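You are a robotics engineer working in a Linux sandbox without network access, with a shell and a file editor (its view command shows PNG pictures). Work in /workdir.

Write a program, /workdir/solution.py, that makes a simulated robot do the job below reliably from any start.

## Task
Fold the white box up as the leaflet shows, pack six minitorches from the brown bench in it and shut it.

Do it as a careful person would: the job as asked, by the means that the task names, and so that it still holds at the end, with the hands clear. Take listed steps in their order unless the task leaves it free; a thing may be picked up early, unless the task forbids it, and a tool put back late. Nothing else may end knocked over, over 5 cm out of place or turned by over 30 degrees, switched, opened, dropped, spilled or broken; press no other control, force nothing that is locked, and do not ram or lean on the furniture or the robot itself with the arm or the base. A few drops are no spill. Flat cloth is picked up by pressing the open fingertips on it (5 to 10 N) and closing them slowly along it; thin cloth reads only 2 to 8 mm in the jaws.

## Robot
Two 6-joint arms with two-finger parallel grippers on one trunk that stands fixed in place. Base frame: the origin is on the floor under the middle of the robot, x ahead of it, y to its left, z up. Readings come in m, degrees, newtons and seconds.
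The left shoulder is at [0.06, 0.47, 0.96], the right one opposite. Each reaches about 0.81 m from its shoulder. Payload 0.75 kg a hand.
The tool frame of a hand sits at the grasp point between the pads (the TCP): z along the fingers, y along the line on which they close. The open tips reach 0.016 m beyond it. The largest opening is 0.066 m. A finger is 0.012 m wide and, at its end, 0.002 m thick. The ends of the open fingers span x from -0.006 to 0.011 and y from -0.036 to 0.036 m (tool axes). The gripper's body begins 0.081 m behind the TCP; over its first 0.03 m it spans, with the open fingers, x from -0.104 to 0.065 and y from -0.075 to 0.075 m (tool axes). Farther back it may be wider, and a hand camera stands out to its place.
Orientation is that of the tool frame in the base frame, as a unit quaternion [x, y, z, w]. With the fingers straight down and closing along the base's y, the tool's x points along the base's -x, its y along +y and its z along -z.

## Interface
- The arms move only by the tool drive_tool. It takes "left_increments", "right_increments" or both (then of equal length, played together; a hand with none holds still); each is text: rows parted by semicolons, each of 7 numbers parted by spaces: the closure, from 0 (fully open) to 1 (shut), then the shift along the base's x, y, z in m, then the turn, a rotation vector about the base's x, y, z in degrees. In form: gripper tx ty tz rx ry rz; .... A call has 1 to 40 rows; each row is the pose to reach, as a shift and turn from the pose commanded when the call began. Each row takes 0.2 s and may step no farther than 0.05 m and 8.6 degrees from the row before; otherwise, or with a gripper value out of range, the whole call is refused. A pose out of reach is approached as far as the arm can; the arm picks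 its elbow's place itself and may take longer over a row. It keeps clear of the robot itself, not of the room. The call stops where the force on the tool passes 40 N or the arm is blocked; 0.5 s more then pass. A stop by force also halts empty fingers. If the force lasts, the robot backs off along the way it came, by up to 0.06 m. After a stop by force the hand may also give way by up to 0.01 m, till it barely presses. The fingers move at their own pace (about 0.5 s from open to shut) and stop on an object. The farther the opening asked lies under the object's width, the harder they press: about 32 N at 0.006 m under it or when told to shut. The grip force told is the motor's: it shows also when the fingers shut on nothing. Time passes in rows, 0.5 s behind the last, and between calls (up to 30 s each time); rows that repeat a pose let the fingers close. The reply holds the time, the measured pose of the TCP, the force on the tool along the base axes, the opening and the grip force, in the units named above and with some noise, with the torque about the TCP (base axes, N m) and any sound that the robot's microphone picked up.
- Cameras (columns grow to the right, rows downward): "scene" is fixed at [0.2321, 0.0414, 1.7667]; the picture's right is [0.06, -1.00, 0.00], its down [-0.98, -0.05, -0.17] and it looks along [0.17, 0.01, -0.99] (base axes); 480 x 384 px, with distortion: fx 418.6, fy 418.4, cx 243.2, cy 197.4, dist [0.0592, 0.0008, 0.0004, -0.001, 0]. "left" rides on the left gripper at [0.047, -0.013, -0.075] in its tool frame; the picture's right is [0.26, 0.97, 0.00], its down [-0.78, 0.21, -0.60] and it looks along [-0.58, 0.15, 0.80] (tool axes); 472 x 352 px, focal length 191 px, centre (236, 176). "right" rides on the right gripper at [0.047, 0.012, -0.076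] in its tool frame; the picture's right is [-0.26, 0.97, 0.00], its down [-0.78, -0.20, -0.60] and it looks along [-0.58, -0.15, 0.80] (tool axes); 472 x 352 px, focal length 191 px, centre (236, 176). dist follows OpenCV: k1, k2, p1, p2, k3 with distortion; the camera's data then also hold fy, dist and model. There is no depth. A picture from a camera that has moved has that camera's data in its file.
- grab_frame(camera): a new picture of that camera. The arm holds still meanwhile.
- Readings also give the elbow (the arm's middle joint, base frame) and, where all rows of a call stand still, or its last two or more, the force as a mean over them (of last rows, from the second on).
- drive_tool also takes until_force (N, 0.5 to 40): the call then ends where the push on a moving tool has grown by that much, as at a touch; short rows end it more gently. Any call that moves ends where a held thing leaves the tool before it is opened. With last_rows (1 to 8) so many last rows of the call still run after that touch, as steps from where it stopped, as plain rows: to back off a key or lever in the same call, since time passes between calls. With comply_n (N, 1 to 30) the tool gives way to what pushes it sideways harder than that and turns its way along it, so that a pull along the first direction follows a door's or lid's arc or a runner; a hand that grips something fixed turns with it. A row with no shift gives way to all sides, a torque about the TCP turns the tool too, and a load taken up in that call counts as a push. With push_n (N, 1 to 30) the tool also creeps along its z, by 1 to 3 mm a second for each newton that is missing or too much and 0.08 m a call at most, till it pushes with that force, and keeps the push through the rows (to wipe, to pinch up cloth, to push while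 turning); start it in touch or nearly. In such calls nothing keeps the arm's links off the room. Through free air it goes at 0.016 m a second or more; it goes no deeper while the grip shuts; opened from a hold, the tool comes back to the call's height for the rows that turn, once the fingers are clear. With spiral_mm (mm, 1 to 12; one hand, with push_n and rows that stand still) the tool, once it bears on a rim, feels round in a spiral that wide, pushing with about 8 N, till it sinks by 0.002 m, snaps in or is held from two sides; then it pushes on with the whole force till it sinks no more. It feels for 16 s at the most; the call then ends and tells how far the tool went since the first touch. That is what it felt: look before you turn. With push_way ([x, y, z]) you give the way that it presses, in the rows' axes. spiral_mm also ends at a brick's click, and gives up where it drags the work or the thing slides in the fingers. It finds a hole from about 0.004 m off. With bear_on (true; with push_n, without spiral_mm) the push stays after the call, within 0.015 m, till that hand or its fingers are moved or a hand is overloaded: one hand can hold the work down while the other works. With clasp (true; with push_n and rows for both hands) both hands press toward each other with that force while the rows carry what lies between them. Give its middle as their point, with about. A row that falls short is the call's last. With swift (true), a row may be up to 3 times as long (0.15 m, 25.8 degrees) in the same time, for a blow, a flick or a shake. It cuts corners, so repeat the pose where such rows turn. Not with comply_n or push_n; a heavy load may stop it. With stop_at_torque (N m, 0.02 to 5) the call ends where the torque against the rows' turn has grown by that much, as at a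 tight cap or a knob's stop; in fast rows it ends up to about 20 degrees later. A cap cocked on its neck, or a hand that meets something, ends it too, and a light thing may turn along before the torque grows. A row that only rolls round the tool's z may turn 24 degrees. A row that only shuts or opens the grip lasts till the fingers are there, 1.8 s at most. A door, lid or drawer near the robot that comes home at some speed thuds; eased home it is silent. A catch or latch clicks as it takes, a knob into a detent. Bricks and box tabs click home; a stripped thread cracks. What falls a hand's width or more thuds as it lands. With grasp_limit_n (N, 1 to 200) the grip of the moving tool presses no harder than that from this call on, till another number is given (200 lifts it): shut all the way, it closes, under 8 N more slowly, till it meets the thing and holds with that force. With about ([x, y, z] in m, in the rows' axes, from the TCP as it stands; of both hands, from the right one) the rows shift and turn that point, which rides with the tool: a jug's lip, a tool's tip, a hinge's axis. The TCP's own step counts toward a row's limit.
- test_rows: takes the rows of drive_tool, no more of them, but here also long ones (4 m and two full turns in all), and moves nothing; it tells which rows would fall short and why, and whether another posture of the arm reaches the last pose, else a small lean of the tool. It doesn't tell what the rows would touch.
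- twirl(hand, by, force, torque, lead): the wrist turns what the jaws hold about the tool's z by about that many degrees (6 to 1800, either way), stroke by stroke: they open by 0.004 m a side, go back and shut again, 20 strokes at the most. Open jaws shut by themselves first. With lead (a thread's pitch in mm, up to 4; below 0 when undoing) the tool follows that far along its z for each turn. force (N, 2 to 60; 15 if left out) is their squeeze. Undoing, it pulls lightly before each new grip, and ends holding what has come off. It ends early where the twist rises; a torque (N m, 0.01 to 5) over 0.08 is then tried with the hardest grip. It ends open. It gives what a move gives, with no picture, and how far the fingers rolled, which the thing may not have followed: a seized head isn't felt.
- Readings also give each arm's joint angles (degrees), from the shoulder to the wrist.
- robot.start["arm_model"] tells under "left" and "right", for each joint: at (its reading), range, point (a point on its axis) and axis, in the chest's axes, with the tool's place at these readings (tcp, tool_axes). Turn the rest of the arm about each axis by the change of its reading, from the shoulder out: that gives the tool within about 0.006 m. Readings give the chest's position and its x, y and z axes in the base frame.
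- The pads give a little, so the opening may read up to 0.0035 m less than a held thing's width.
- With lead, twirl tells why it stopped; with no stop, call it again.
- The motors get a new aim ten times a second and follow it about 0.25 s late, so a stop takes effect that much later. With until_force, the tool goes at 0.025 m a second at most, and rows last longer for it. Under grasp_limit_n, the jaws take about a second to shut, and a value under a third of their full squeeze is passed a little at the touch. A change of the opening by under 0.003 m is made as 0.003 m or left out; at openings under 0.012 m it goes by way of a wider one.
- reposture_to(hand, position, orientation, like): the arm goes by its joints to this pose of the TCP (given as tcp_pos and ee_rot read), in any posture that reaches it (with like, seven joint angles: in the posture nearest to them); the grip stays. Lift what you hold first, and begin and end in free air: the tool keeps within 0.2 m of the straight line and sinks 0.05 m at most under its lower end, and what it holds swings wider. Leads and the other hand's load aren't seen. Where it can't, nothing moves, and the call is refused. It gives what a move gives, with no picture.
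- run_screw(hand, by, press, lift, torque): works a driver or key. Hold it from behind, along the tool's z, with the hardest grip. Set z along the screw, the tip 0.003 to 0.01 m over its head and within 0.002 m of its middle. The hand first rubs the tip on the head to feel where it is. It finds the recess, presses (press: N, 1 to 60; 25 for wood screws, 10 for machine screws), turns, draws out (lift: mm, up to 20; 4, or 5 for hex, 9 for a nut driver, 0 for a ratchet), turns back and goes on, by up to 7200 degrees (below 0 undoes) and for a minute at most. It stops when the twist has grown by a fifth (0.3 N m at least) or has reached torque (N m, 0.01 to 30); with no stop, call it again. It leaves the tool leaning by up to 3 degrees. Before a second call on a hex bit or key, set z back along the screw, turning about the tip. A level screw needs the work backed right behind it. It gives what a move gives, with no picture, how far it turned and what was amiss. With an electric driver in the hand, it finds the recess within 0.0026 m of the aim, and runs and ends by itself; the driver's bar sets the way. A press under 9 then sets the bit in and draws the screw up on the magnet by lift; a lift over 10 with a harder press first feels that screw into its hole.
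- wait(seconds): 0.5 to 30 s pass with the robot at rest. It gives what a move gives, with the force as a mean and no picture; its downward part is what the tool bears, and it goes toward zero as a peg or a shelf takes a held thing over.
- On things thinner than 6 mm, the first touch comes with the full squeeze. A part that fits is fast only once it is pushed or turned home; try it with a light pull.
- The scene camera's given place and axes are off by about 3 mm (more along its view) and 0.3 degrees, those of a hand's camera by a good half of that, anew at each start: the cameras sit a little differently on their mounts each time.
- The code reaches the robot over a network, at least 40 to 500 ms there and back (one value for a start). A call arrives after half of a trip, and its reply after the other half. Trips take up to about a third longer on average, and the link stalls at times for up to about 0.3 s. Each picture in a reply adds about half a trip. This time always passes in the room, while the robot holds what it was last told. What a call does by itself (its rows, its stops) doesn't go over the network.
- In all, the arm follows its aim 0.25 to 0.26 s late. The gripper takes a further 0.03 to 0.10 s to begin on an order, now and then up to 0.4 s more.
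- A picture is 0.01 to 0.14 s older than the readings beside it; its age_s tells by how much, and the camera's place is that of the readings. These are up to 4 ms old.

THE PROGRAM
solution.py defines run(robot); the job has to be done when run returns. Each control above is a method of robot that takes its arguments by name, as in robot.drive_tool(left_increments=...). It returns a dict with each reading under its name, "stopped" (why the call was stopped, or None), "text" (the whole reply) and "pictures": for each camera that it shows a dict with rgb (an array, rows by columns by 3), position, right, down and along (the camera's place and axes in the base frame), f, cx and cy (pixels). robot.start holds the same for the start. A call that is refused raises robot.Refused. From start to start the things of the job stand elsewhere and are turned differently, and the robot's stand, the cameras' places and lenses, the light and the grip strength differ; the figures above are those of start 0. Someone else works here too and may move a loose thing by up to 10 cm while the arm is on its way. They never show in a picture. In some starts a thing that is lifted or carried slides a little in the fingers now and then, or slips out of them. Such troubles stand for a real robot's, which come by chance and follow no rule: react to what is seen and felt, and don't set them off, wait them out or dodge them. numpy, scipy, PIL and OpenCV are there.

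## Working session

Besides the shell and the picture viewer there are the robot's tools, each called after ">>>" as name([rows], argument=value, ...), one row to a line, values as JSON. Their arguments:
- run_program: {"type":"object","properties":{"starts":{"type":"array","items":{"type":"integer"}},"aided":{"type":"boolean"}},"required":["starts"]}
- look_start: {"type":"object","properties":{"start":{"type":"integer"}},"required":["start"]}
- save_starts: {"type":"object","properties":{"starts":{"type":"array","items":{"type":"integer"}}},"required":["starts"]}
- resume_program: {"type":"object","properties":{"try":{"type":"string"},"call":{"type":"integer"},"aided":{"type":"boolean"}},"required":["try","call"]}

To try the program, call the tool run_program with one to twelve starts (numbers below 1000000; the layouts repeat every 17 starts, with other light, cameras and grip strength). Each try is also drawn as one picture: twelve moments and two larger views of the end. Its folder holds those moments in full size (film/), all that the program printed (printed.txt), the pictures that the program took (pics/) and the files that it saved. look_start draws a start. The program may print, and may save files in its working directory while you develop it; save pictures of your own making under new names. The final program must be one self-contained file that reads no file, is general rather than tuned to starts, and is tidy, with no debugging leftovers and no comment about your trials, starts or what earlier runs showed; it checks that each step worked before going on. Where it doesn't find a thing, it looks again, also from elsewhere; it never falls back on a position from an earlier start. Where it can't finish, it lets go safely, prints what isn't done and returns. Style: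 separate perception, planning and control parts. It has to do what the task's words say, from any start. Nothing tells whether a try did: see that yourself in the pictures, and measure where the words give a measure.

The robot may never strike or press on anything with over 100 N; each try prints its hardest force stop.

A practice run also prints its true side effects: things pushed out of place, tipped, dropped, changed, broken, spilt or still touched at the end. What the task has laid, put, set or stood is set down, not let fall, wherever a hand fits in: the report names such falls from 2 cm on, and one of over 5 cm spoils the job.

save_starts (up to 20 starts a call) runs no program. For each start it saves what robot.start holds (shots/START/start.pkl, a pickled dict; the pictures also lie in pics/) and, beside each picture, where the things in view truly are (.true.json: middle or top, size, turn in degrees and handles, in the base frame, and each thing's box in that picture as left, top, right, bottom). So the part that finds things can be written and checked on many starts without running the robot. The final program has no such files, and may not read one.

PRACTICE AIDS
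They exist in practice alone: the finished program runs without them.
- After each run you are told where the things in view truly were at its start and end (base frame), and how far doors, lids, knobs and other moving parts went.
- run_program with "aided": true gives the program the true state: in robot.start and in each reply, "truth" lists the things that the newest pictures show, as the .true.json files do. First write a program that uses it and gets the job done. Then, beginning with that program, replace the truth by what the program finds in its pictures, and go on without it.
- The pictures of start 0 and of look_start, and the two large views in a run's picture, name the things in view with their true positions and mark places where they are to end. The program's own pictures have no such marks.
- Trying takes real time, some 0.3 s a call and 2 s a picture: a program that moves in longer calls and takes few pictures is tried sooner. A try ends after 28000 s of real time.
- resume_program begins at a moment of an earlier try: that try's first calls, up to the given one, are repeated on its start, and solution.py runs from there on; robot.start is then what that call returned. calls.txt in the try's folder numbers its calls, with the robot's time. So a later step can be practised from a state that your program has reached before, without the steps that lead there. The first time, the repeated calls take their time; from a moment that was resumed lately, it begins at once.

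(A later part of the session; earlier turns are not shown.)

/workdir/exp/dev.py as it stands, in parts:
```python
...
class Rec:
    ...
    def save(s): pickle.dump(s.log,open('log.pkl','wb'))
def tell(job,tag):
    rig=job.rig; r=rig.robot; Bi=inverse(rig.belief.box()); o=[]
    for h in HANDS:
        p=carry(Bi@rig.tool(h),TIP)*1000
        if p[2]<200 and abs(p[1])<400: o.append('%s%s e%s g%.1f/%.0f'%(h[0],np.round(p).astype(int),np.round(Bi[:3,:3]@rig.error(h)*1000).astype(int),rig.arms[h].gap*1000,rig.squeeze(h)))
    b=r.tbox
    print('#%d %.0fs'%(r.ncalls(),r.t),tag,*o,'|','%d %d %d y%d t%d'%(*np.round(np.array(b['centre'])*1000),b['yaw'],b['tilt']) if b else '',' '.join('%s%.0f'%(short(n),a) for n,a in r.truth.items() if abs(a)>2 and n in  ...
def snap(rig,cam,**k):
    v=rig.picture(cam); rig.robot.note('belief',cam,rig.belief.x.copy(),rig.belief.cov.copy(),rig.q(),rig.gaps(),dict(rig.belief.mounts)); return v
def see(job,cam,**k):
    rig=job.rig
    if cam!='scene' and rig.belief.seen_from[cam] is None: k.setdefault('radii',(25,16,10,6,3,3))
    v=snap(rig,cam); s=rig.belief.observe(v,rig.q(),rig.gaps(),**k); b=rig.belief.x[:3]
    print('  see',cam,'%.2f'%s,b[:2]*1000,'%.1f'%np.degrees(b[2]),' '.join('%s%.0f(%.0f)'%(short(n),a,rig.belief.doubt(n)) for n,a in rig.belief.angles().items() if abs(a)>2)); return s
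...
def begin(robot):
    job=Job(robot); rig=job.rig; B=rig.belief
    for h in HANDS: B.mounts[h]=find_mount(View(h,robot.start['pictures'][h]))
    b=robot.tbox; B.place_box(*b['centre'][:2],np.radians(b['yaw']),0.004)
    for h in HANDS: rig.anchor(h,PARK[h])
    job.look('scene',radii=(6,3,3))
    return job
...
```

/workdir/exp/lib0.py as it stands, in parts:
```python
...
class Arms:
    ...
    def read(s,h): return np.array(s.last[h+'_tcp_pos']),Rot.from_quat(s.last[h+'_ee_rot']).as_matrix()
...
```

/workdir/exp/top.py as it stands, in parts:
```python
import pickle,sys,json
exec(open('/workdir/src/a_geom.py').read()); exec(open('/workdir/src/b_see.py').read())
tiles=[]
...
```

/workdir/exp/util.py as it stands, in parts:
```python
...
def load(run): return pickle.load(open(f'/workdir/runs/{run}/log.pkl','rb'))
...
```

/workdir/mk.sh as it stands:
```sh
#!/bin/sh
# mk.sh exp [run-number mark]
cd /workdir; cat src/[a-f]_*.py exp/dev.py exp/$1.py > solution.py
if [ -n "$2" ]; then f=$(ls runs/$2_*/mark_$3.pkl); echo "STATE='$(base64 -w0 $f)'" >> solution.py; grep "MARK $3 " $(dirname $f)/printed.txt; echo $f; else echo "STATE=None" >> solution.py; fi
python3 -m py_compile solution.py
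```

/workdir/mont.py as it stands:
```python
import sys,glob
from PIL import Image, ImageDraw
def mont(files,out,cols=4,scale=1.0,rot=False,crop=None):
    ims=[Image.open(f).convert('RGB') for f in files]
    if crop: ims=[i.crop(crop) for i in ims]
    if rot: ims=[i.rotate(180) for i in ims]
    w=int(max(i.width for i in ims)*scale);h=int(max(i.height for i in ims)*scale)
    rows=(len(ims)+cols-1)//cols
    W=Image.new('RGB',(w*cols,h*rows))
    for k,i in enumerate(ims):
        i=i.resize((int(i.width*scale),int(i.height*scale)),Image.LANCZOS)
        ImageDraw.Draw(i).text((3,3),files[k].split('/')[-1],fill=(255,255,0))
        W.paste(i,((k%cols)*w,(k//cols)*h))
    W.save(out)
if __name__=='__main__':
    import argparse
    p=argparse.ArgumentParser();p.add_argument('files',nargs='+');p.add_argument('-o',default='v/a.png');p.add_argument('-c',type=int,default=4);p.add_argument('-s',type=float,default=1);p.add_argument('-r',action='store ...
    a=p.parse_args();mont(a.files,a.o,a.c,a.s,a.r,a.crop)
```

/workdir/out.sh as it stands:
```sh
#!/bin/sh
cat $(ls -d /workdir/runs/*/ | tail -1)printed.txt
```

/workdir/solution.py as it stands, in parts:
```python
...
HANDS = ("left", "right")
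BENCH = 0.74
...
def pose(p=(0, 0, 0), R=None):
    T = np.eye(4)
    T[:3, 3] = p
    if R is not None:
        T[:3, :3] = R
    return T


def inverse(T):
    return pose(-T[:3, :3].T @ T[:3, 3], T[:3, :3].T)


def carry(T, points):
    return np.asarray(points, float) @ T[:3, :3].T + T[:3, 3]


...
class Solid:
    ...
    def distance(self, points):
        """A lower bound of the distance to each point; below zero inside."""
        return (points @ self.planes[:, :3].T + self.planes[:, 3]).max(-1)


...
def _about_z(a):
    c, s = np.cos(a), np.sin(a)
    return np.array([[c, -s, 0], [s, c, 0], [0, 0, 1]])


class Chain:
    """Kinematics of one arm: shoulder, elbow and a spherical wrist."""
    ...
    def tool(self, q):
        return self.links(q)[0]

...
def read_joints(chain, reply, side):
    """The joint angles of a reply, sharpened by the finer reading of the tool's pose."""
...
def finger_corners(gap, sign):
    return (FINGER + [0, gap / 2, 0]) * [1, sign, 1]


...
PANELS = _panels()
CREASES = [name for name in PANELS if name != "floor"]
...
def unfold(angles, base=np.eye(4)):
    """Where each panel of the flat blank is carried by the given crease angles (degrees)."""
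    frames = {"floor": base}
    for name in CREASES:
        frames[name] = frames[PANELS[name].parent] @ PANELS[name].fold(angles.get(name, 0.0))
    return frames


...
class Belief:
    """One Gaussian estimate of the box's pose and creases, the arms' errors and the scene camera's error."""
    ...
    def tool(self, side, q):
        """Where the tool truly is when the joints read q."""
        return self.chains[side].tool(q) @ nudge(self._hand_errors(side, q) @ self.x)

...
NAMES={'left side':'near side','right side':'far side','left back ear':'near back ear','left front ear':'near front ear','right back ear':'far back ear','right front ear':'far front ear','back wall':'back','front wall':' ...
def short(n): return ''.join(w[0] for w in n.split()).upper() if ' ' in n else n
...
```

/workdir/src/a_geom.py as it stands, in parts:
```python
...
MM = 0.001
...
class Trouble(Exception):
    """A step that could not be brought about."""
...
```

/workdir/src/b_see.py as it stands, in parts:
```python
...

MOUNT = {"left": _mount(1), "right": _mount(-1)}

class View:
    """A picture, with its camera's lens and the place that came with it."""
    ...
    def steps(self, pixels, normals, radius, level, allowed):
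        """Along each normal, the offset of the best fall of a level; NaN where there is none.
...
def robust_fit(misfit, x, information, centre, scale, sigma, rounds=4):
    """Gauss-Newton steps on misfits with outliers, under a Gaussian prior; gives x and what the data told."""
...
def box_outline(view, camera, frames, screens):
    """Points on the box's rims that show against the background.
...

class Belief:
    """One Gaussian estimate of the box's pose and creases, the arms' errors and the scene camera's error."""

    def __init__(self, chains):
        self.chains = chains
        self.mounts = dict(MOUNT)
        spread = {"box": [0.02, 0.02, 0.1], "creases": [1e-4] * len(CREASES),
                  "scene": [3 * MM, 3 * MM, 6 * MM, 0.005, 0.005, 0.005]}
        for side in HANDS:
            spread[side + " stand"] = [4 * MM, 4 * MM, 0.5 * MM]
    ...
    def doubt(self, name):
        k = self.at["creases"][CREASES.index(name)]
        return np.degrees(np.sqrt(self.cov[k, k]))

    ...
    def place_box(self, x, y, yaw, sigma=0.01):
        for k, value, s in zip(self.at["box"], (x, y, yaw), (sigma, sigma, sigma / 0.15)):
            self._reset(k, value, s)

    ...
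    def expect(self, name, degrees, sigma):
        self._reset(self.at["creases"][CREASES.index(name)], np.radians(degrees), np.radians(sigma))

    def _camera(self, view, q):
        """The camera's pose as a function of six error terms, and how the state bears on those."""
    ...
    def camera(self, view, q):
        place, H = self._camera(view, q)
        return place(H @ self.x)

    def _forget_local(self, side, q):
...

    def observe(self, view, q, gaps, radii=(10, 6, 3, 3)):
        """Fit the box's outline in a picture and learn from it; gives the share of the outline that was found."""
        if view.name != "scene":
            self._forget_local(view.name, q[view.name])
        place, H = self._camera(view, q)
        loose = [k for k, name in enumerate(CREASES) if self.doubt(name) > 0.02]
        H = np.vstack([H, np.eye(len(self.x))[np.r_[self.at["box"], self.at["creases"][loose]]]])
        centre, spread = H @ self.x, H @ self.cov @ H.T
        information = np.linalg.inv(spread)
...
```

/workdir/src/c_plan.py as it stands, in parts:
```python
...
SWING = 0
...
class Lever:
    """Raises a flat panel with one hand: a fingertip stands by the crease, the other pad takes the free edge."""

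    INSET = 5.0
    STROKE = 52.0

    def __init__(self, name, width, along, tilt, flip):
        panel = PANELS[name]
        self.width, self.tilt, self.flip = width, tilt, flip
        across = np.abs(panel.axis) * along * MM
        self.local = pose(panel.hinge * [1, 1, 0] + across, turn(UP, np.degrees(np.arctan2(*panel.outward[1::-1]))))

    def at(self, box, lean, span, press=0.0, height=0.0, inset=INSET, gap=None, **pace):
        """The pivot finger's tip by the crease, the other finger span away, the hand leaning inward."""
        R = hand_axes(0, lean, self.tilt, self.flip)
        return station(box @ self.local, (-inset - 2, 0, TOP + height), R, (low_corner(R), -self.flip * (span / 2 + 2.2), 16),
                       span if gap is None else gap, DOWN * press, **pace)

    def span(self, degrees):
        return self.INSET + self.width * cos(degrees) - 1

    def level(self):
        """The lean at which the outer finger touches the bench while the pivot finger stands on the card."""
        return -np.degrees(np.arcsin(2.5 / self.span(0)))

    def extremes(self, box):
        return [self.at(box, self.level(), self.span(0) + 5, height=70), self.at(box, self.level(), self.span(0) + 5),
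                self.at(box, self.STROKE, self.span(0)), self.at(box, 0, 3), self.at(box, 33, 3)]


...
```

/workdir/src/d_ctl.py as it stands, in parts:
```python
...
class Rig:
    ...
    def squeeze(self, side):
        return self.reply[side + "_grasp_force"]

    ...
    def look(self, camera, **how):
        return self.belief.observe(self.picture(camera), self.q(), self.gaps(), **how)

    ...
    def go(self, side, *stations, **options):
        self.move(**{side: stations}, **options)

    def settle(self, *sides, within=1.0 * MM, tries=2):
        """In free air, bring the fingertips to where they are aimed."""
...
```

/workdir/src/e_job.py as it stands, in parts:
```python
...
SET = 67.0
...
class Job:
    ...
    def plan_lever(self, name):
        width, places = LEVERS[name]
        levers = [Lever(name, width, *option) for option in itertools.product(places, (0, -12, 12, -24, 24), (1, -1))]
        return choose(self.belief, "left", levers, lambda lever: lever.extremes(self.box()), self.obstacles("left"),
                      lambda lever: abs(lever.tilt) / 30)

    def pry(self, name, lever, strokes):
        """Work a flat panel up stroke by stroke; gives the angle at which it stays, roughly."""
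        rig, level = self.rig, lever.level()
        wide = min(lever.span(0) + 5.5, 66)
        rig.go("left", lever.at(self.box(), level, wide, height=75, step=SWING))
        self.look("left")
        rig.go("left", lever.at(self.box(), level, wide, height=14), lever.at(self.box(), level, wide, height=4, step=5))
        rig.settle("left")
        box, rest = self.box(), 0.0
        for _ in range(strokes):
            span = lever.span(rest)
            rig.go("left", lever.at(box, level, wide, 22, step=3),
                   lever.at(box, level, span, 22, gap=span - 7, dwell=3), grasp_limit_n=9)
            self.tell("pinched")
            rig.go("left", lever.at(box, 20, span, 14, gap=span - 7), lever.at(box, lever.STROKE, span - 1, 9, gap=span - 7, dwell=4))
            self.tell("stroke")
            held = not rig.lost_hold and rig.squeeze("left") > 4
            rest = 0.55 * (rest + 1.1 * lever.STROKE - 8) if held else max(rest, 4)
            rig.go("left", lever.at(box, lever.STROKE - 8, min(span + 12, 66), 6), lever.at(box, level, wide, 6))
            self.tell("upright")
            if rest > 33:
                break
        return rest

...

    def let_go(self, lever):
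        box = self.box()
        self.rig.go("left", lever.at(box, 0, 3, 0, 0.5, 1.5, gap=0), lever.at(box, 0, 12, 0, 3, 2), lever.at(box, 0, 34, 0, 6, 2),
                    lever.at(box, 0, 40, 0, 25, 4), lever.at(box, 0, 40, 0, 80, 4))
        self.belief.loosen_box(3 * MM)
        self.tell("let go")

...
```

>>> resume_program(try="021_start0", call=7, aided=true)

```text
start 0: the program ran to its end; ended at 32 s after 5 calls; force stops 0; side effects: sample box is still touched; sample box left side is still touched; picture: runs/022_start0/film.png
truly, at the start (base frame, m): white box middle [0.453, 0.084, 0.741], turned 4.0 degrees; minitorch middle [0.413, -0.22, 0.749], turned 10.0 degrees; white box inside top [0.453, 0.086, 0.743], turned 4.0 degrees; minitorch middle [0.619, -0.194, 0.749], turned 16.0 degrees; minitorch middle [0.356, -0.164, 0.749], turned -7.0 degrees; minitorch middle [0.314, -0.24, 0.749], turned 4.0 degrees; minitorch middle [0.605, -0.136, 0.749], turned -3.0 degrees; minitorch middle [0.457, -0.165, 0.749], turned -4.0 degrees; white box left side middle [0.328, 0.075, 0.741], turned to 0.0 degrees (shut 90.0, open 0.0); white box left back ear middle [0.32, 0.184, 0.741], turned to 0.0 degrees (shut 90.0, open 0.0); white box left front ear middle [0.336, -0.038, 0.741], turned to -0.0 degrees (shut 90.0, open 0.0); white box back wall middle [0.445, 0.194, 0.741], turned to -0.0 degrees (shut 90.0, open 0.0); white box front wall middle [0.462, -0.026, 0.741], turned to -0.0 degrees (shut 90.0, open 0.0); white box left lid wing middle [0.321, 0.294, 0.741], turned to 0.0 degrees (shut 90.0, open 0.0); white box wall top middle [0.464, -0.054, 0.741], turned to -0.0 degrees (shut 90.0, open 0.0); white box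 inner wall middle [0.466, -0.081, 0.741], turned to -0.0 degrees (shut 90.0, open 0.0)
truly, at the end (base frame, m): white box middle [0.454, 0.084, 0.741], turned 4.0 degrees; minitorch middle [0.413, -0.22, 0.749], turned 10.0 degrees; white box inside top [0.453, 0.085, 0.743], turned 4.0 degrees; minitorch middle [0.619, -0.194, 0.749], turned 16.0 degrees; minitorch middle [0.356, -0.164, 0.749], turned -7.0 degrees; minitorch middle [0.314, -0.24, 0.749], turned 4.0 degrees; minitorch middle [0.605, -0.136, 0.749], turned -3.0 degrees; minitorch middle [0.457, -0.165, 0.749], turned -4.0 degrees; white box left side middle [0.337, 0.075, 0.76], turned to 50.7 degrees (shut 90.0, open 0.0); white box left back ear middle [0.329, 0.185, 0.76], turned to 0.1 degrees (shut 90.0, open 0.0); white box back wall middle [0.445, 0.194, 0.741], turned to 0.2 degrees (shut 90.0, open 0.0); white box left front ear middle [0.346, -0.037, 0.76], turned to -0.0 degrees (shut 90.0, open 0.0); white box front wall middle [0.462, -0.027, 0.742], turned to 0.0 degrees (shut 90.0, open 0.0); white box left lid wing middle [0.322, 0.294, 0.742], turned to 0.0 degrees (shut 90.0, open 0.0); white box wall top middle [0.464, -0.054, 0.742], turned to -0.0 degrees (shut 90.0, open 0.0); white box lid middle [0.437, 0.299, 0.742], turned to -0.1 degrees (shut 90.0, open 0.0)
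truly, parts that move: white box left side turns from 90 (shut) to 0 (open) degrees: 0 at the start, 0 to 50.7 on the way, 50.7 at the end; white box left back ear turns from 90 (shut) to 0 (open) degrees: 0 at the start, 0 to 0.1 on the way, 0.1 at the end; white box left front ear turns from 90 (shut) to 0 (open) degrees: -0 at the start, -0 to -0 on the way, -0 at the end; white box back wall turns from 90 (shut) to 0 (open) degrees: -0 at the start, -0 to 0.2 on the way, 0.2 at the end; white box front wall turns from 90 (shut) to 0 (open) degrees: -0 at the start, -0 to -0 on the way, 0 at the end; white box left lid wing turns from 90 (shut) to 0 (open) degrees: 0 at the start, 0 to 0 on the way, 0 at the end; white box wall top turns from 90 (shut) to 0 (open) degrees: -0 at the start, -0 to -0 on the way, -0 at the end; white box inner wall turns from 90 (shut) to 0 (open) degrees: -0 at the start, -0 to -0 on the way, -0 at the end
#8 25s pinch l[-123   32    1] e[-2  2  0] g51.0/8 | 453 84 741 y4 t0 
#9 27s lean 12 l[-122   31    8] e[-2  1 -1] g50.4/10 | 453 84 741 y4 t0 NS16
#10 28s lean 24 l[-120   31   14] e[-2  1 -1] g49.6/10 | 453 84 741 y4 t0 NS29
#11 30s lean 36 l[-119   30   18] e[-4  0 -2] g45.1/8 | 453 84 741 y4 t0 NS39
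#12 32s lean 48 l[-115   30   22] e[-5  0 -2] g44.8/10 | 454 84 741 y4 t0 NS51
TROUBLE the left hand cannot reach [0.4 0.1 0.8]
```

```bash
cd /workdir && python3 - <<'E'
s=open('src/e_job.py').read()
a=s.index("    def pry("); b=s.index("    def let_go(")
s=s[:a]+'''    def pry(self, lever):
        """Work a flat panel up stroke by stroke, till the jaws can close on its faces; tells whether they did."""
        rig, level, wide = self.rig, lever.level(), lever.wide()
        rig.go("left", lever.at(self.box(), level, wide, height=75, step=SWING))
        self.look("left")
        box = self.box()
        rig.go("left", lever.at(box, level, wide, height=14), lever.at(box, level, wide, height=4, step=5))
        rig.settle("left")
        rest = 0.0
        for _ in range(4):
            span = lever.span(rest)
            rig.go("left", lever.at(box, level, wide, 21, step=3), lever.at(box, level, span, 21, gap=span - 14, dwell=4),
                   grasp_limit_n=11)
            self.tell("pinched")
            if rig.arms["left"].gap < (span - 12) * MM:
                break
            for k in (1, 2, 3):
                if not rig.lost_hold:
                    rig.go("left", lever.at(box, lever.STROKE * k / 3, span - k, 19, gap=span - 14 - 3.5 * k, dwell=1 + 4 * (k == 3)))
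            self.tell("stroke")
            held = not rig.lost_hold and rig.squeeze("left") > 4
            rest = 0.55 * (rest + lever.STROKE) if held else rest
            rig.go("left", lever.at(box, lever.STROKE - 6, span, 6, gap=wide), lever.at(box, level, wide, 4))
            self.tell("upright")
            if rig.arms["left"].adrift:
                return False
        rig.go("left", lever.at(box, 0, span - 14, 12), lever.at(box, 0, 8, 10, inset=2),
               lever.at(box, 0, 3, 6, inset=1.5, gap=0, dwell=3), grasp_limit_n=200)
        self.tell("closed")
        return 1.2 * MM < rig.arms["left"].gap < 7 * MM

    def crease(self, name):
        """Fold a flat panel up and past upright, so that it stays up; ends holding it."""
        rig = self.rig
        for _ in range(5):
            lever = self.plan_lever(name)
            if self.pry(lever):
                break
            self.let_go(lever)
        else:
            raise Trouble("the %s does not come up" % name)
        rig.go("left", lever.at(self.box(), 34, 3, 4, 0.5, 2, gap=0, dwell=20))
        self.tell("overbent")
        self.belief.expect(name, SET, 4)
        return lever

'''+s[b:]
open('src/e_job.py','w').write(s)
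s=open('src/c_plan.py').read()
s=s.replace("    INSET = 5.0\n    STROKE = 52.0","    INSET = 8.0\n    STROKE = 42.0")
s=s.replace('''    def level(self):''','''    def wide(self):
        return min(self.span(0) + 6, 66)

    def level(self):''')
s=s.replace("self.span(0) + 5, height=70), self.at(box, self.level(), self.span(0) + 5)","self.wide(), height=70), self.at(box, self.level(), self.wide())")
open('src/c_plan.py','w').write(s)
E
./mk.sh e9; python3 exp/fake.py -q 0 | tail -3
```

```text
TROUBLE the near side does not come up ['main', 'fold_sides', 'crease']
start 0 calls 37 sim 72 s cpu 0.8
```

>>> run_program(starts=[0], aided=true)

```text
start 0: the program ran to its end; ended at 219 s after 113 calls; force stops 0; side effects: none; picture: runs/023_start0/film.png
truly, at the start (base frame, m): white box middle [0.453, 0.084, 0.741], turned 4.0 degrees; minitorch middle [0.413, -0.22, 0.749], turned 10.0 degrees; white box inside top [0.453, 0.086, 0.743], turned 4.0 degrees; minitorch middle [0.619, -0.194, 0.749], turned 16.0 degrees; minitorch middle [0.356, -0.164, 0.749], turned -7.0 degrees; minitorch middle [0.314, -0.24, 0.749], turned 4.0 degrees; minitorch middle [0.605, -0.136, 0.749], turned -3.0 degrees; minitorch middle [0.457, -0.165, 0.749], turned -4.0 degrees; white box left side middle [0.328, 0.075, 0.741], turned to 0.0 degrees (shut 90.0, open 0.0); white box left back ear middle [0.32, 0.184, 0.741], turned to 0.0 degrees (shut 90.0, open 0.0); white box left front ear middle [0.336, -0.038, 0.741], turned to -0.0 degrees (shut 90.0, open 0.0); white box back wall middle [0.445, 0.194, 0.741], turned to -0.0 degrees (shut 90.0, open 0.0); white box front wall middle [0.462, -0.026, 0.741], turned to -0.0 degrees (shut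 90.0, open 0.0); white box left lid wing middle [0.321, 0.294, 0.741], turned to 0.0 degrees (shut 90.0, open 0.0); white box wall top middle [0.464, -0.054, 0.741], turned to -0.0 degrees (shut 90.0, open 0.0); white box inner wall middle [0.466, -0.081, 0.741], turned to -0.0 degrees (shut 90.0, open 0.0)
truly, at the end (base frame, m): white box middle [0.337, 0.228, 0.742], turned 1.0 degrees; minitorch middle [0.413, -0.22, 0.749], turned 10.0 degrees; white box inside top [0.337, 0.229, 0.743], turned 1.0 degrees; minitorch middle [0.619, -0.194, 0.749], turned 16.0 degrees; minitorch middle [0.356, -0.164, 0.749], turned -7.0 degrees; minitorch middle [0.314, -0.24, 0.749], turned 4.0 degrees; minitorch middle [0.605, -0.136, 0.749], turned -3.0 degrees; minitorch middle [0.457, -0.165, 0.749], turned -4.0 degrees; white box right side middle [0.462, 0.229, 0.742], turned to -0.0 degrees (shut 90.0, open 0.0); white box right front ear middle [0.464, 0.117, 0.742], turned to 0.8 degrees (shut 90.0, open 0.0); white box right back ear middle [0.461, 0.34, 0.742], turned to 1.0 degrees (shut 90.0, open 0.0); white box front wall middle [0.338, 0.117, 0.742], turned to 0.2 degrees (shut 90.0, open 0.0); white box back wall middle [0.335, 0.338, 0.742], turned to -0.0 degrees (shut 90.0, open 0.0); white box wall top middle [0.339, 0.089, 0.742], turned to -0.0 degrees (shut 90.0, open 0.0); white box inner wall middle [0.339, 0.063, 0.742], turned to -0.1 degrees (shut 90.0, open 0.0); white box right lid wing middle [0.449, 0.449, 0.742], turned to 0.4 degrees (shut 90.0, open 0.0)
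truly, parts that move: white box left side turns from 90 (shut) to 0 (open) degrees: 0 at the start, 0 to 116.4 on the way, 65.2 at the end; white box left back ear turns from 90 (shut) to 0 (open) degrees: 0 at the start, 0 to 0.1 on the way, 0.1 at the end; white box left front ear turns from 90 (shut) to 0 (open) degrees: -0 at the start, -0 to -0 on the way, -0 at the end; white box back wall turns from 90 (shut) to 0 (open) degrees: -0 at the start, -0 to 0.2 on the way, -0 at the end; white box front wall turns from 90 (shut) to 0 (open) degrees: -0 at the start, -0 to 0.4 on the way, 0.2 at the end; white box left lid wing turns from 90 (shut) to 0 (open) degrees: 0 at the start, 0 to 0 on the way, 0 at the end; white box wall top turns from 90 (shut) to 0 (open) degrees: -0 at the start, -0.1 to -0 on the way, -0 at the end; white box inner wall turns from 90 (shut) to 0 (open) degrees: -0 at the start, -0.1 to -0 on the way, -0.1 at the end
0 0 0] g57.1/9 | 367 216 741 y0 t0 
#55 112s stroke l[106   0  13] e[-7  0 -9] g28.8/0 | 369 217 741 y0 t0 NS66
#56 115s upright l[122   0   1] e[-3  0  0] g61.6/1 | 366 217 741 y0 t0 
#57 117s pinched l[120   0   1] e[-1  0  0] g58.0/9 | 366 217 741 y0 t0 
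#60 123s stroke l[106   0  13] e[-7  0 -9] g28.8/0 | 369 217 741 y0 t0 NS66
#61 125s upright l[123  -1   1] e[-1 -1  0] g61.3/0 | 368 218 741 y0 t0 
#62 128s pinched l[122  -1   1] e[ 0 -1  0] g58.2/8 | 368 218 741 y0 t0 
#65 133s stroke l[105  -1  13] e[-7 -1 -9] g29.1/0 | 369 218 741 y0 t0 NS66
#66 136s upright l[122  -1   1] e[-3 -1  0] g61.0/1 | 367 219 741 y0 t0 
#67 138s closed l[104   3   2] e[3 3 0] g0.0/23 | 351 223 741 y0 t0 
#68 140s let go l[118  -1  82] e[ 0 -1  0] g40.3/0 | 350 223 741 y0 t0 
  see left 0.15 [367.1 219.8] 1.0 NS67(4)
#74 148s pinched l[117   0   1] e[-4  0  0] g42.0/4 | 351 223 741 y0 t0 
#75 150s closed l[105   2   2] e[3 2 0] g0.0/25 | 349 224 741 y0 t0 
#76 152s let go l[117  -1  84] e[-1 -1  1] g40.3/0 | 348 224 741 y0 t0 
  see left 0.10 [367.1 221. ] 1.6 NS67(4)
#82 160s pinched l[115   0   1] e[-6  0  0] g42.0/4 | 350 223 741 y0 t0 
#83 163s closed l[104   2   2] e[3 2 0] g0.0/25 | 349 224 741 y0 t0 
#84 165s let go l[117  -1  83] e[ 0 -1  0] g40.0/0 | 348 224 741 y0 t0 
  see left 0.13 [367.2 221.2] 1.9 NS67(4)
#88 171s pinched l[116   1   1] e[-5  1  0] g44.0/4 | 350 224 742 y0 t0 
#91 176s stroke l[106   1  13] e[-6  1 -9] g29.4/0 | 352 224 741 y1 t0 NS65
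#92 179s upright l[123   0   1] e[-1  0  0] g61.6/0 | 349 224 741 y0 t0 
#93 181s pinched l[115   0   1] e[-6  0  0] g43.4/3 | 350 224 741 y0 t0 
#96 186s stroke l[105   0  13] e[-7  0 -9] g28.6/0 | 351 224 741 y1 t0 NS65
#97 189s upright l[122  -1   1] e[-2 -1  0] g60.8/1 | 349 225 741 y0 t0 
#98 191s pinched l[115  -1   1] e[-6 -1  0] g44.2/3 | 350 225 741 y1 t0 
#101 197s stroke l[105  -1  13] e[-7 -1 -9] g29.1/0 | 352 225 741 y1 t0 NS65
#102 199s upright l[121  -1   1] e[-3 -1  0] g61.6/1 | 348 226 741 y0 t0 
#103 202s pinched l[114  -1   1] e[-7 -1 -1] g42.0/4 | 351 225 742 y1 t0 
#104 204s closed l[104   3   2] e[2 3 0] g0.0/25 | 344 227 741 y1 t0 
#105 206s let go l[117   0  83] e[0 0 0] g39.5/0 | 344 228 742 y1 t0 
  see left 0.00 [367.2 221.2] 1.9 NS67(4)
#111 214s pinched l[115   2   1] e[-6  2  0] g42.0/3 | 345 227 742 y1 t0 
#112 216s closed l[102   3   2] e[0 3 0] g0.0/25 | 337 228 741 y1 t0 
#113 218s let go l[117   0  82] e[0 0 0] g39.8/0 | 337 228 742 y1 t0 
TROUBLE the far side does not come up
```

```bash
cd /workdir && ./out.sh | head -32; ls runs/023_start0/pics/*left.png; python3 mont.py $(ls runs/023_start0/pics/*left.png | sed -n 2,5p) -c 2 -o v/a.png
```

```text
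  see scene 0.96 [452.8  83.9] 4.1 
  see left 0.89 [452.9  84.8] 4.0 
#9 16s pinched l[-123   58    0] e[-2  3 -1] g52.4/9 | 452 84 741 y4 t0 
#12 22s stroke l[-119   56   19] e[-6  1 -3] g44.8/9 | 453 84 741 y4 t0 NS45
#13 24s upright l[-125   56    1] e[-1  1  0] g60.8/0 | 461 83 741 y5 t0 NS19
#14 26s pinched l[-119   56    1] e[ 0  1 -1] g42.6/9 | 458 82 741 y4 t0 NS18
#17 32s stroke l[-112   55   18] e[-1  0 -3] g41.4/9 | 458 82 741 y4 t0 NS63
#18 35s upright l[-125   55    1] e[ 0  0 -1] g61.3/0 | 461 81 741 y4 t0 NS31
#19 37s pinched l[-116   56    1] e[ 1  1 -1] g38.6/2 | 459 81 741 y4 t0 NS31
#22 43s stroke l[-103   54   11] e[ 6 -1 -8] g22.1/4 | 458 81 741 y4 t0 NS98
#23 45s upright l[-124   56    1] e[ 0  1 -1] g61.6/0 | 461 81 741 y4 t0 NS50
#24 48s pinched l[-114   57    1] e[ 1  2 -1] g35.8/0 | 458 81 741 y4 t0 NS49
   #26 SAYS ['stopped in row 4 (left hand): the held thing left the tool; the commanded pose is now the measured one']
#27 52s stroke l[-105   56    8] e[ 6  1 -5] g21.0/2 | 458 81 741 y4 t0 NS87
#28 55s upright l[-124   56    1] e[0 1 0] g61.3/0 | 461 79 741 y4 t0 NS50
#29 58s let go l[-118   54   84] e[-1 -1  1] g40.3/0 | 458 79 741 y4 t0 NS49
  see left 0.52 [456.9  80. ] 4.0 
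#36 67s pinched l[-117   57    1] e[ 5  2 -1] g41.4/2 | 457 79 741 y4 t0 NS49
#37 70s closed l[-103   57    2] e[-2  2  0] g2.2/20 | 455 79 742 y4 t0 NS88
#38 75s overbent l[-102   54    4] e[-1 -1 -2] g2.5/21 | 457 78 742 y4 t0 NS116
#40 82s let go l[-118   56   83] e[-1  1  0] g40.0/0 | 366 216 741 y0 t0 NS66
  see scene 0.79 [366.6 217.3] -0.5 NS67(4)
  see left 0.92 [367.2 217.1] -0.5 NS67(4)
#47 96s pinched l[121   1   1] e[0 1 0] g57.1/9 | 366 216 741 y0 t0 
#50 102s stroke l[106   1  13] e[-7  1 -9] g28.6/0 | 369 216 741 y0 t0 NS66
#51 104s upright l[123   0   1] e[-1  0  0] g61.6/0 | 367 216 741 y0 t0 
#52 107s pinched l[121   0   1] e[0 0 0] g57.1/9 | 367 216 741 y0 t0 
#55 112s stroke l[106   0  13] e[-7  0 -9] g28.8/0 | 369 217 741 y0 t0 NS66
#56 115s upright l[122   0   1] e[-3  0  0] g61.6/1 | 366 217 741 y0 t0 
#57 117s pinched l[120   0   1] e[-1  0  0] g58.0/9 | 366 217 741 y0 t0 
#60 123s stroke l[106   0  13] e[-7  0 -9] g28.8/0 | 369 217 741 y0 t0 NS66
#61 125s upright l[123  -1   1] e[-1 -1  0] g61.3/0 | 368 218 741 y0 t0 
runs/023_start0/pics/000_left.png
runs/023_start0/pics/006_left.png
runs/023_start0/pics/041_left.png
runs/023_start0/pics/056_left.png
runs/023_start0/pics/090_left.png
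runs/023_start0/pics/099_left.png
runs/023_start0/pics/109_left.png
runs/023_start0/pics/134_left.png
```

View /workdir/v/a.png

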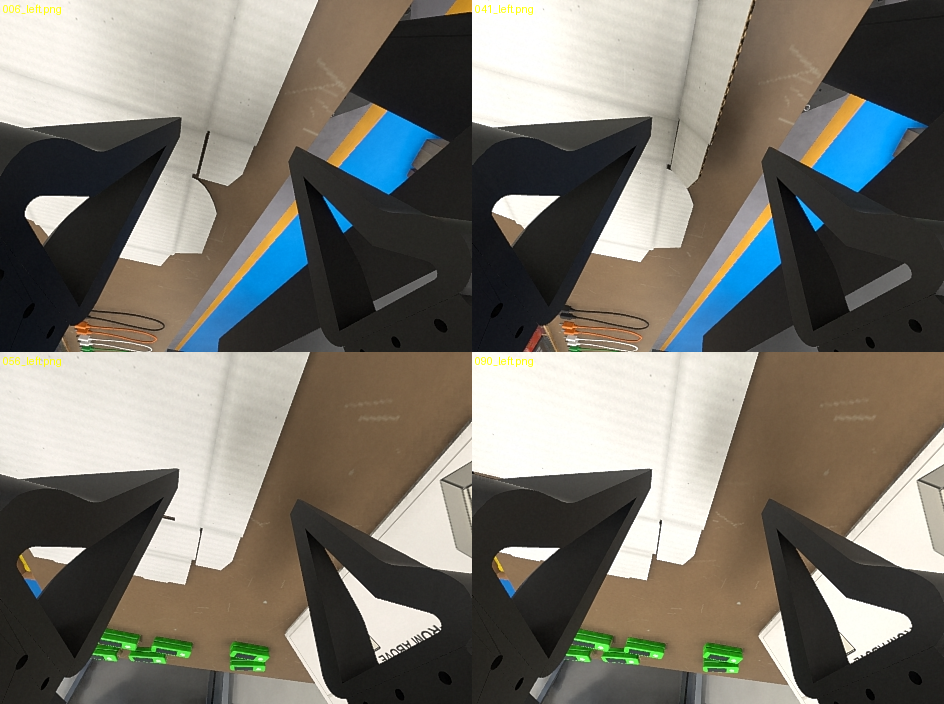

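```bash
cd /workdir && cat > exp/calls.py <<'E'
import pickle,sys,glob,numpy as np
d=glob.glob('/workdir/runs/%s_*'%sys.argv[1])[0]
exec(open(d+'/solution.py').read())
LL=pickle.load(open(d+'/log.pkl','rb')); side=sys.argv[4] if len(sys.argv)>4 else 'left'
st=pickle.load(open('/workdir/shots/%d/start.pkl'%(int(d.split('start')[1])%17),'rb'))
B=Belief({h:Chain(h,st) for h in HANDS}); k=-1
for n,a,r in LL:
    if n=='note':
        if r[0]=='belief': B.x=r[2]
        continue
    k+=1
    if int(sys.argv[2])<=k<=int(sys.argv[3]) and side+'_tcp_pos' in r:
        q=read_joints(B.chains[side],r,side); T=inverse(B.box())@B.tool(side,q); g=r[side+'_finger_gap']
        tips=[carry(T,finger_corners(g,s)[:4])*1000 for s in(1,-1)]
        print(k,n[:5],*['[%.1f %.1f z%.1f]'%(*t.mean(0)[:2],t[:,2].min()) for t in tips],'g%.1f/%.0f'%(g*1000,r[side+'_grasp_force']),np.array(r[side+'_wrist_force']),' '.join('%s%.0f'%(short(NAMES[t['name'][10:]]),t['now']) for t in r.get('truth',[]) if 'now' in t and abs(t['now'])>.5))
E
python3 exp/calls.py 023 7 12;python3 exp/calls.py 023 44 56
```

```text
7 drive [-154.9 61.7 z4.5] [-92.7 58.9 z7.3] g59.9/0 [-5.8  6.5  4.5] 
8 drive [-154.1 61.4 z4.8] [-92.0 58.6 z7.5] g59.9/0 [-0.9  0.8 -3.8] 
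9 drive [-149.5 63.6 z1.8] [-94.8 61.3 z3.5] g52.4/9 [-8.2  8.  27.4] 
10 drive [-147.4 62.7 z17.7] [-95.3 60.3 z4.1] g51.5/9 [-8.4  7.4 22.3] NS19
11 drive [-141.5 62.3 z29.6] [-95.7 59.8 z4.8] g49.8/8 [-10.6   9.   24.7] NS34
12 drive [-134.9 61.4 z37.4] [-100.4 58.8 z5.4] g44.8/9 [-13.5   9.8  26.6] NS45
44 drive [154.7 -1.4 z2.7] [90.2 -1.2 z6.1] g62.2/0 [ 1.5 -0.8  2.8] 
45 drive [155.4 -1.5 z1.1] [90.9 -1.4 z4.7] g62.2/0 [-10.4   6.8   2.8] 
46 drive [155.9 -2.2 z1.9] [91.4 -2.0 z5.2] g62.2/0 [12.3 -7.2 -5.3] 
47 drive [149.9 -0.8 z-1.5] [90.4 -0.6 z1.3] g57.1/9 [ 1.1 -0.8 16.1] 
48 drive [133.0 -0.1 z10.3] [91.9 -0.1 z0.9] g39.8/0 [ 2.4 -1.7 12.7] NS66
49 drive [124.9 -0.0 z16.8] [93.0 0.1 z0.7] g33.3/0 [ 1.4 -3.6 10.6] NS66
50 drive [117.7 0.0 z21.1] [94.2 0.3 z0.9] g28.6/0 [-0.7 -1.  16.9] NS66
51 drive [154.6 -1.7 z-1.7] [90.6 -1.2 z1.4] g61.6/0 [-9.4  5.3  6.1] 
52 drive [150.1 -1.5 z-1.0] [90.6 -1.1 z1.6] g57.1/9 [ 5.  -2.3 14. ] FS1
53 drive [131.3 -0.6 z9.7] [92.4 -0.6 z0.9] g37.5/0 [-1.3 -1.1 13. ] NS66
54 drive [125.6 -0.3 z16.8] [93.4 -0.2 z0.6] g33.6/0 [ 2.1 -4.2  9.2] NS66
55 drive [117.9 -0.1 z21.4] [94.2 0.0 z1.1] g28.8/0 [ 0.8 -0.7 17.1] NS66
56 drive [153.0 -1.6 z-1.8] [89.1 -1.3 z1.6] g61.6/1 [-9.8  5.5  8.1] 
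```

```bash
cd /workdir && cat > /tmp/a.py <<'E'
import pickle,numpy as np,cv2,glob
from PIL import Image
def shade(rgb):
    s=cv2.GaussianBlur(rgb.astype(np.float32),(0,0),0.7)+5
    warm=s[...,0]/s[...,2]; green=s[...,1]/np.sqrt(s[...,0]*s[...,2])
    low=s.min(-1); bright=(low>0.7*np.percentile(low,99.5))&(s.max(-1)<252)
    w0,g0=np.median(warm[bright]),np.median(green[bright])
    warm/=w0; green/=g0; top=np.percentile(low,99.5)
    card=(abs(np.log(warm))<0.15)&(abs(np.log(green))<0.08)&(low>0.42*top)
    bench=(warm>1.25)&(warm<2.6)&(abs(np.log(green))<0.13)&(s[...,0]>0.16*top)
    return card*1.-bench,w0,g0,top,np.median(warm[bench]),np.median(low[bench])
ims=[]
fs=[f'shots/{n}/pics/000_scene.png' for n in (0,3,5,9,12,15)]+[f'shots/{n}/pics/000_left.png' for n in (1,7,13)]+sorted(glob.glob('runs/023_start0/pics/*left.png'))[2:4]+sorted(glob.glob('runs/020_start0/pics/*scene.png'))[-1:]
for f in fs:
    im=np.array(Image.open(f).convert('RGB')); m,*o=shade(im); print(f,np.round(o,2))
    c=im.copy()//2; c[m>0]+=np.uint8([0,0,120]); c[m<0]+=np.uint8([0,100,0]); ims.append(cv2.resize(c,(320,256)))
Image.fromarray(np.vstack([np.hstack(ims[k:k+4]) for k in (0,4,8)])).save('v/a.png')
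E
python3 /tmp/a.py
```

```text
shots/0/pics/000_scene.png [  1.     1.02 239.93   1.5   85.49]
shots/3/pics/000_scene.png [  1.14   1.03 209.38   1.51  69.59]
shots/5/pics/000_scene.png [  0.94   1.03 186.17   1.47  64.9 ]
shots/9/pics/000_scene.png [  1.16   1.   227.43   1.55  75.09]
shots/12/pics/000_scene.png [  1.13   1.   198.82   1.54  65.7 ]
shots/15/pics/000_scene.png [  1.04   1.03 235.35   1.53  80.27]
shots/1/pics/000_left.png [  1.07   1.02 226.7    1.5   77.78]
shots/7/pics/000_left.png [  1.09   1.01 181.45   1.52  57.79]
shots/13/pics/000_left.png [  1.05   1.04 251.89   1.5   77.6 ]
runs/023_start0/pics/041_left.png [  1.08   1.02 259.5    1.37  96.64]
runs/023_start0/pics/056_left.png [  1.06   1.01 238.14   1.55  75.  ]
runs/020_start0/pics/080_scene.png [  1.01   1.02 234.71   1.49  80.44]
```

View /workdir/v/a.png

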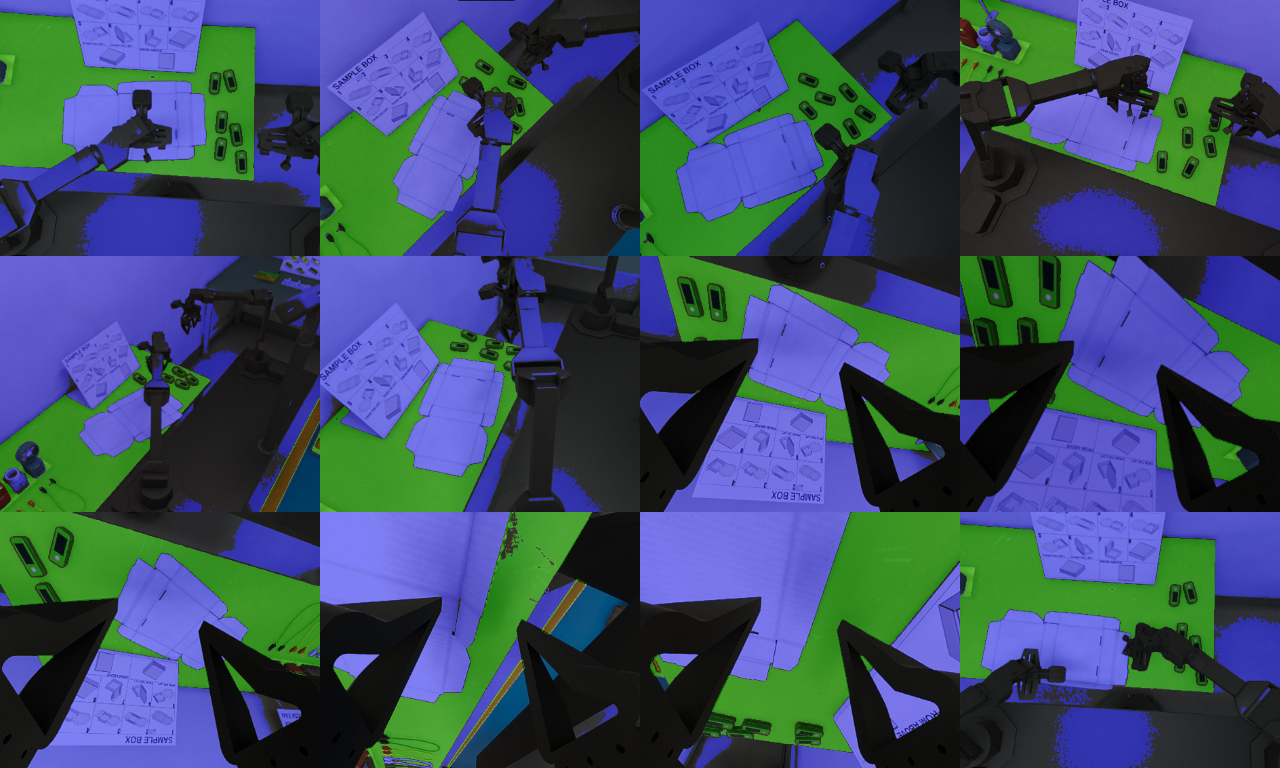

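```bash
cd /workdir && python3 - <<'E'
s=open('src/b_see.py').read()
s=s.replace('''class Belief:
''','''def surfaces(view):
    """For each pixel: 1 where it is pale like card, -1 where it is brown like the bench, else 0."""
    rgb = cv2.GaussianBlur(view.rgb, (0, 0), 0.7) + 5
    warm, green, low = rgb[..., 0] / rgb[..., 2], rgb[..., 1] / np.sqrt(rgb[..., 0] * rgb[..., 2]), rgb.min(-1)
    white = np.percentile(low, 99.5)
    bright = (low > 0.7 * white) & (rgb.max(-1) < 252)
    if not bright.any():
        return np.zeros_like(low)
    warm, green = np.log(warm / np.median(warm[bright])), np.abs(np.log(green / np.median(green[bright])))
    card = (np.abs(warm) < 0.15) & (green < 0.08) & (low > 0.42 * white)
    bench = (warm > 0.22) & (warm < 0.95) & (green < 0.13) & (rgb[..., 0] > 0.16 * white)
    return card.astype(np.float32) - bench


def find_box(view, camera, angles, near, yaws):
    """The place and turn (x, y, radians) at which the box's silhouette best parts card from bench."""
    cell, half = 4 * MM, 100
    xs, ys = near[0] + cell * np.arange(-half - 70, half + 71), near[1] + cell * np.arange(-half - 90, half + 91)
    grid = np.stack([*np.meshgrid(xs, ys, indexing="ij"), np.full((len(xs), len(ys)), BENCH)], -1)
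    pixels = view.pixels(camera, grid).astype(np.float32) - 0.5
    top = cv2.remap(surfaces(view), pixels[..., 0], pixels[..., 1], cv2.INTER_LINEAR)
    eye, found = camera[:3, 3], []
    for yaw in yaws:
        shape = np.zeros((2 * half + 1, 2 * half + 1), np.uint8)
        for name, frame in unfold(angles, pose([*near, BENCH], _about_z(yaw))).items():
            rays = carry(frame, PANELS[name].solid.corners) - eye
            spots = (eye + rays * (BENCH - eye[2]) / rays[:, 2:])[:, :2]
            cv2.fillConvexPoly(shape, cv2.convexHull(np.int32(16 * ((spots - near) / cell + half))[:, ::-1].copy()), 1, shift=4)
        band = np.ones((7, 7), np.uint8)
        inside, ring = shape - cv2.erode(shape, band), cv2.dilate(shape, band) - shape
        template = (0.15 * shape + inside - 1.3 * ring).astype(np.float32)
        scores = cv2.matchTemplate(top, template, cv2.TM_CCORR) / np.abs(template).sum()
        i, j = np.unravel_index(scores.argmax(), scores.shape)
        found.append((scores[i, j], xs[i + half], ys[j + half], yaw))
    return max(found)[1:]


class Belief:
''')
a=s.index("    def observe(self")
s=s[:a]+'''    def observe(self, view, q, gaps, guesses=({},)):
        """Fit the box's outline in a picture, from the best of some guesses at its creases, and learn from a good fit.

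        Gives the share of the outline that was found.
        """
        if view.name != "scene":
            self._forget_local(view.name, q[view.name])
        place, H = self._camera(view, q)
        loose = [name for name in CREASES if self.doubt(name) > 0.02]
        H = np.vstack([H, np.eye(len(self.x))[np.r_[self.at["box"], self.at["creases"][[CREASES.index(n) for n in loose]]]]])
        centre, spread = H @ self.x, H @ self.cov @ H.T
        information = np.linalg.inv(spread)
        screens = [b for b in self.screens(q, gaps) if b[0].distance(carry(inverse(b[1]), place(centre[:6])[:3, 3])) > 0]
        angles = self.angles()

        def frames_at(z):
            return unfold({**angles, **dict(zip(loose, np.degrees(z[9:])))}, self.box(z[6:9]))

        def fit(z):
            for radius in (8, 5, 3, 3) if view.name == "scene" else (22, 13, 7, 4, 3):
                owner, flat, pixels, normals = box_outline(view, place(z[:6]), frames_at(z), screens)
                found = view.steps(pixels, normals, radius, lambda c: c[..., 2], card_on_bench)
                good = np.isfinite(found)
                if good.sum() < 12:
                    return 0.0, z, None
                owner, flat, normals, seen = owner[good], flat[good], normals[good], (pixels + normals * found[:, None])[good]

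                def misfit(z):
                    T = np.array(list(frames_at(z).values()))[owner]
                    points = np.einsum("nij,nj->ni", T[:, :3, :3], flat) + T[:, :3, 3]
                    return ((view.pixels(place(z[:6]), points) - seen) * normals).sum(1)

                z, told = robust_fit(misfit, z, information, centre, radius / 6, 1.0, rounds=3)
            return (np.abs(misfit(z)) < 0.8).sum() / len(good), z, told

        starts = [np.r_[centre[:9], np.radians([{**angles, **guess}[name] for name in loose])] for guess in guesses]
        share, z, told = max(map(fit, starts), key=lambda result: result[0])
        if share > GOOD_FIT:
            gain = self.cov @ H.T @ information
            self.x = self.x + gain @ (z - centre)
            self.cov = self.cov - gain @ (spread - np.linalg.inv(told + information)) @ gain.T
            self.cov = (self.cov + self.cov.T) / 2
        return share

    def search(self, view, q, yaws):
        """Take the box to be wherever the scene camera shows it best."""
        x, y, yaw = self.x[self.at["box"]]
        self.place_box(*find_box(view, self.camera(view, q), self.angles(), np.array([x, y]), yaw + np.radians(yaws)))
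'''
s=s.replace('''MOUNT = {''','''GOOD_FIT = 0.45
MOUNT = {''')
open('src/b_see.py','w').write(s)

s=open('exp/dev.py').read()
s=s.replace("    if cam!='scene' and rig.belief.seen_from[cam] is None: k.setdefault('radii',(25,16,10,6,3,3))\n","")
s=s.replace("    b=robot.tbox; B.place_box(*b['centre'][:2],np.radians(b['yaw']),0.004)\n","    B.place_box(0.45,0.15,0)\n")
s=s.replace("    job.look('scene',radii=(6,3,3))","    B.search(snap(rig,'scene'),rig.q(),np.arange(-180,180,4)); job.look('scene')")
open('exp/dev.py','w').write(s)
E
./mk.sh e9; cat > /tmp/a.py <<'E'
import json
exec(open('/workdir/solution.py').read())
for n in range(17):
    st=pickle.load(open(f'/workdir/shots/{n}/start.pkl','rb')); tr=[t for t in json.load(open(f'/workdir/shots/{n}/pics/000_scene.true.json'))['things'] if t['name']=='white box'][0]
    ch={h:Chain(h,st) for h in HANDS}; B=Belief(ch); q={h:read_joints(ch[h],st,h) for h in HANDS}; B.place_box(.45,.15,0)
    v=View('scene',st['pictures']['scene']); t=time.process_time(); B.search(v,q,np.arange(-180,180,4)); t1=time.process_time()-t
    T=np.array([*tr['centre'][:2],np.radians(tr['yaw'])]); e0=(B.x[:3]-T)*[1000,1000,57]
    s=B.observe(v,q,{h:.066 for h in HANDS}); print(n,e0,'%.2f'%s,(B.x[:3]-T)*[1000,1000,57],'%.1f %.1f'%(t1,time.process_time()-t-t1))
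E
python3 /tmp/a.py
```

```text
0 [-3. -2.  0.] 0.92 [-1.4 -1.8  0.1] 0.3 0.3
1 [-3.  8.  0.] 0.97 [-0.7  5.4 -0.2] 0.3 0.2
2 [-5.  0. -2.] 1.00 [-1.9 -1.4  0. ] 0.3 0.3
3 [-9.  1.  0.] 0.93 [-8.3  0.4 -0.1] 0.3 0.3
4 [ 0.  6. -2.] 0.94 [ 1.7  4.8 -0.1] 0.3 0.3
5 [-2.  5.  0.] 0.94 [-0.8  1.   0. ] 0.3 0.3
6 [-3.  2.  2.] 0.80 [-1.4  1.7  0.2] 0.3 0.3
7 [-2. -4.  1.] 0.80 [-3.2 -2.4  0.3] 0.3 0.3
8 [ 3. 10. -1.] 0.99 [6.3 7.1 0.3] 0.3 0.3
9 [-5. -5. -1.] 0.87 [-3.7 -2.3  0.2] 0.3 0.3
10 [ 1.  1. -2.] 0.93 [ 4.6 -2.6 -0.4] 0.3 0.3
11 [-4.  4. -1.] 0.76 [-1.8  2.7 -0.5] 0.3 0.3
12 [-5. 15.  0.] 0.88 [ 1.6  9.8 -0.4] 0.3 0.3
13 [-1.  5. -2.] 0.98 [ 4.9  3.8 -0.2] 0.3 0.3
14 [-1.  0. -1.] 0.87 [0.7 0.  0.3] 0.3 0.3
15 [-6. -2. -1.] 0.99 [-4.3 -0.8 -0.5] 0.3 0.3
16 [-2. -5. -1.] 0.79 [-0.1 -5.1 -0.4] 0.3 0.3
```

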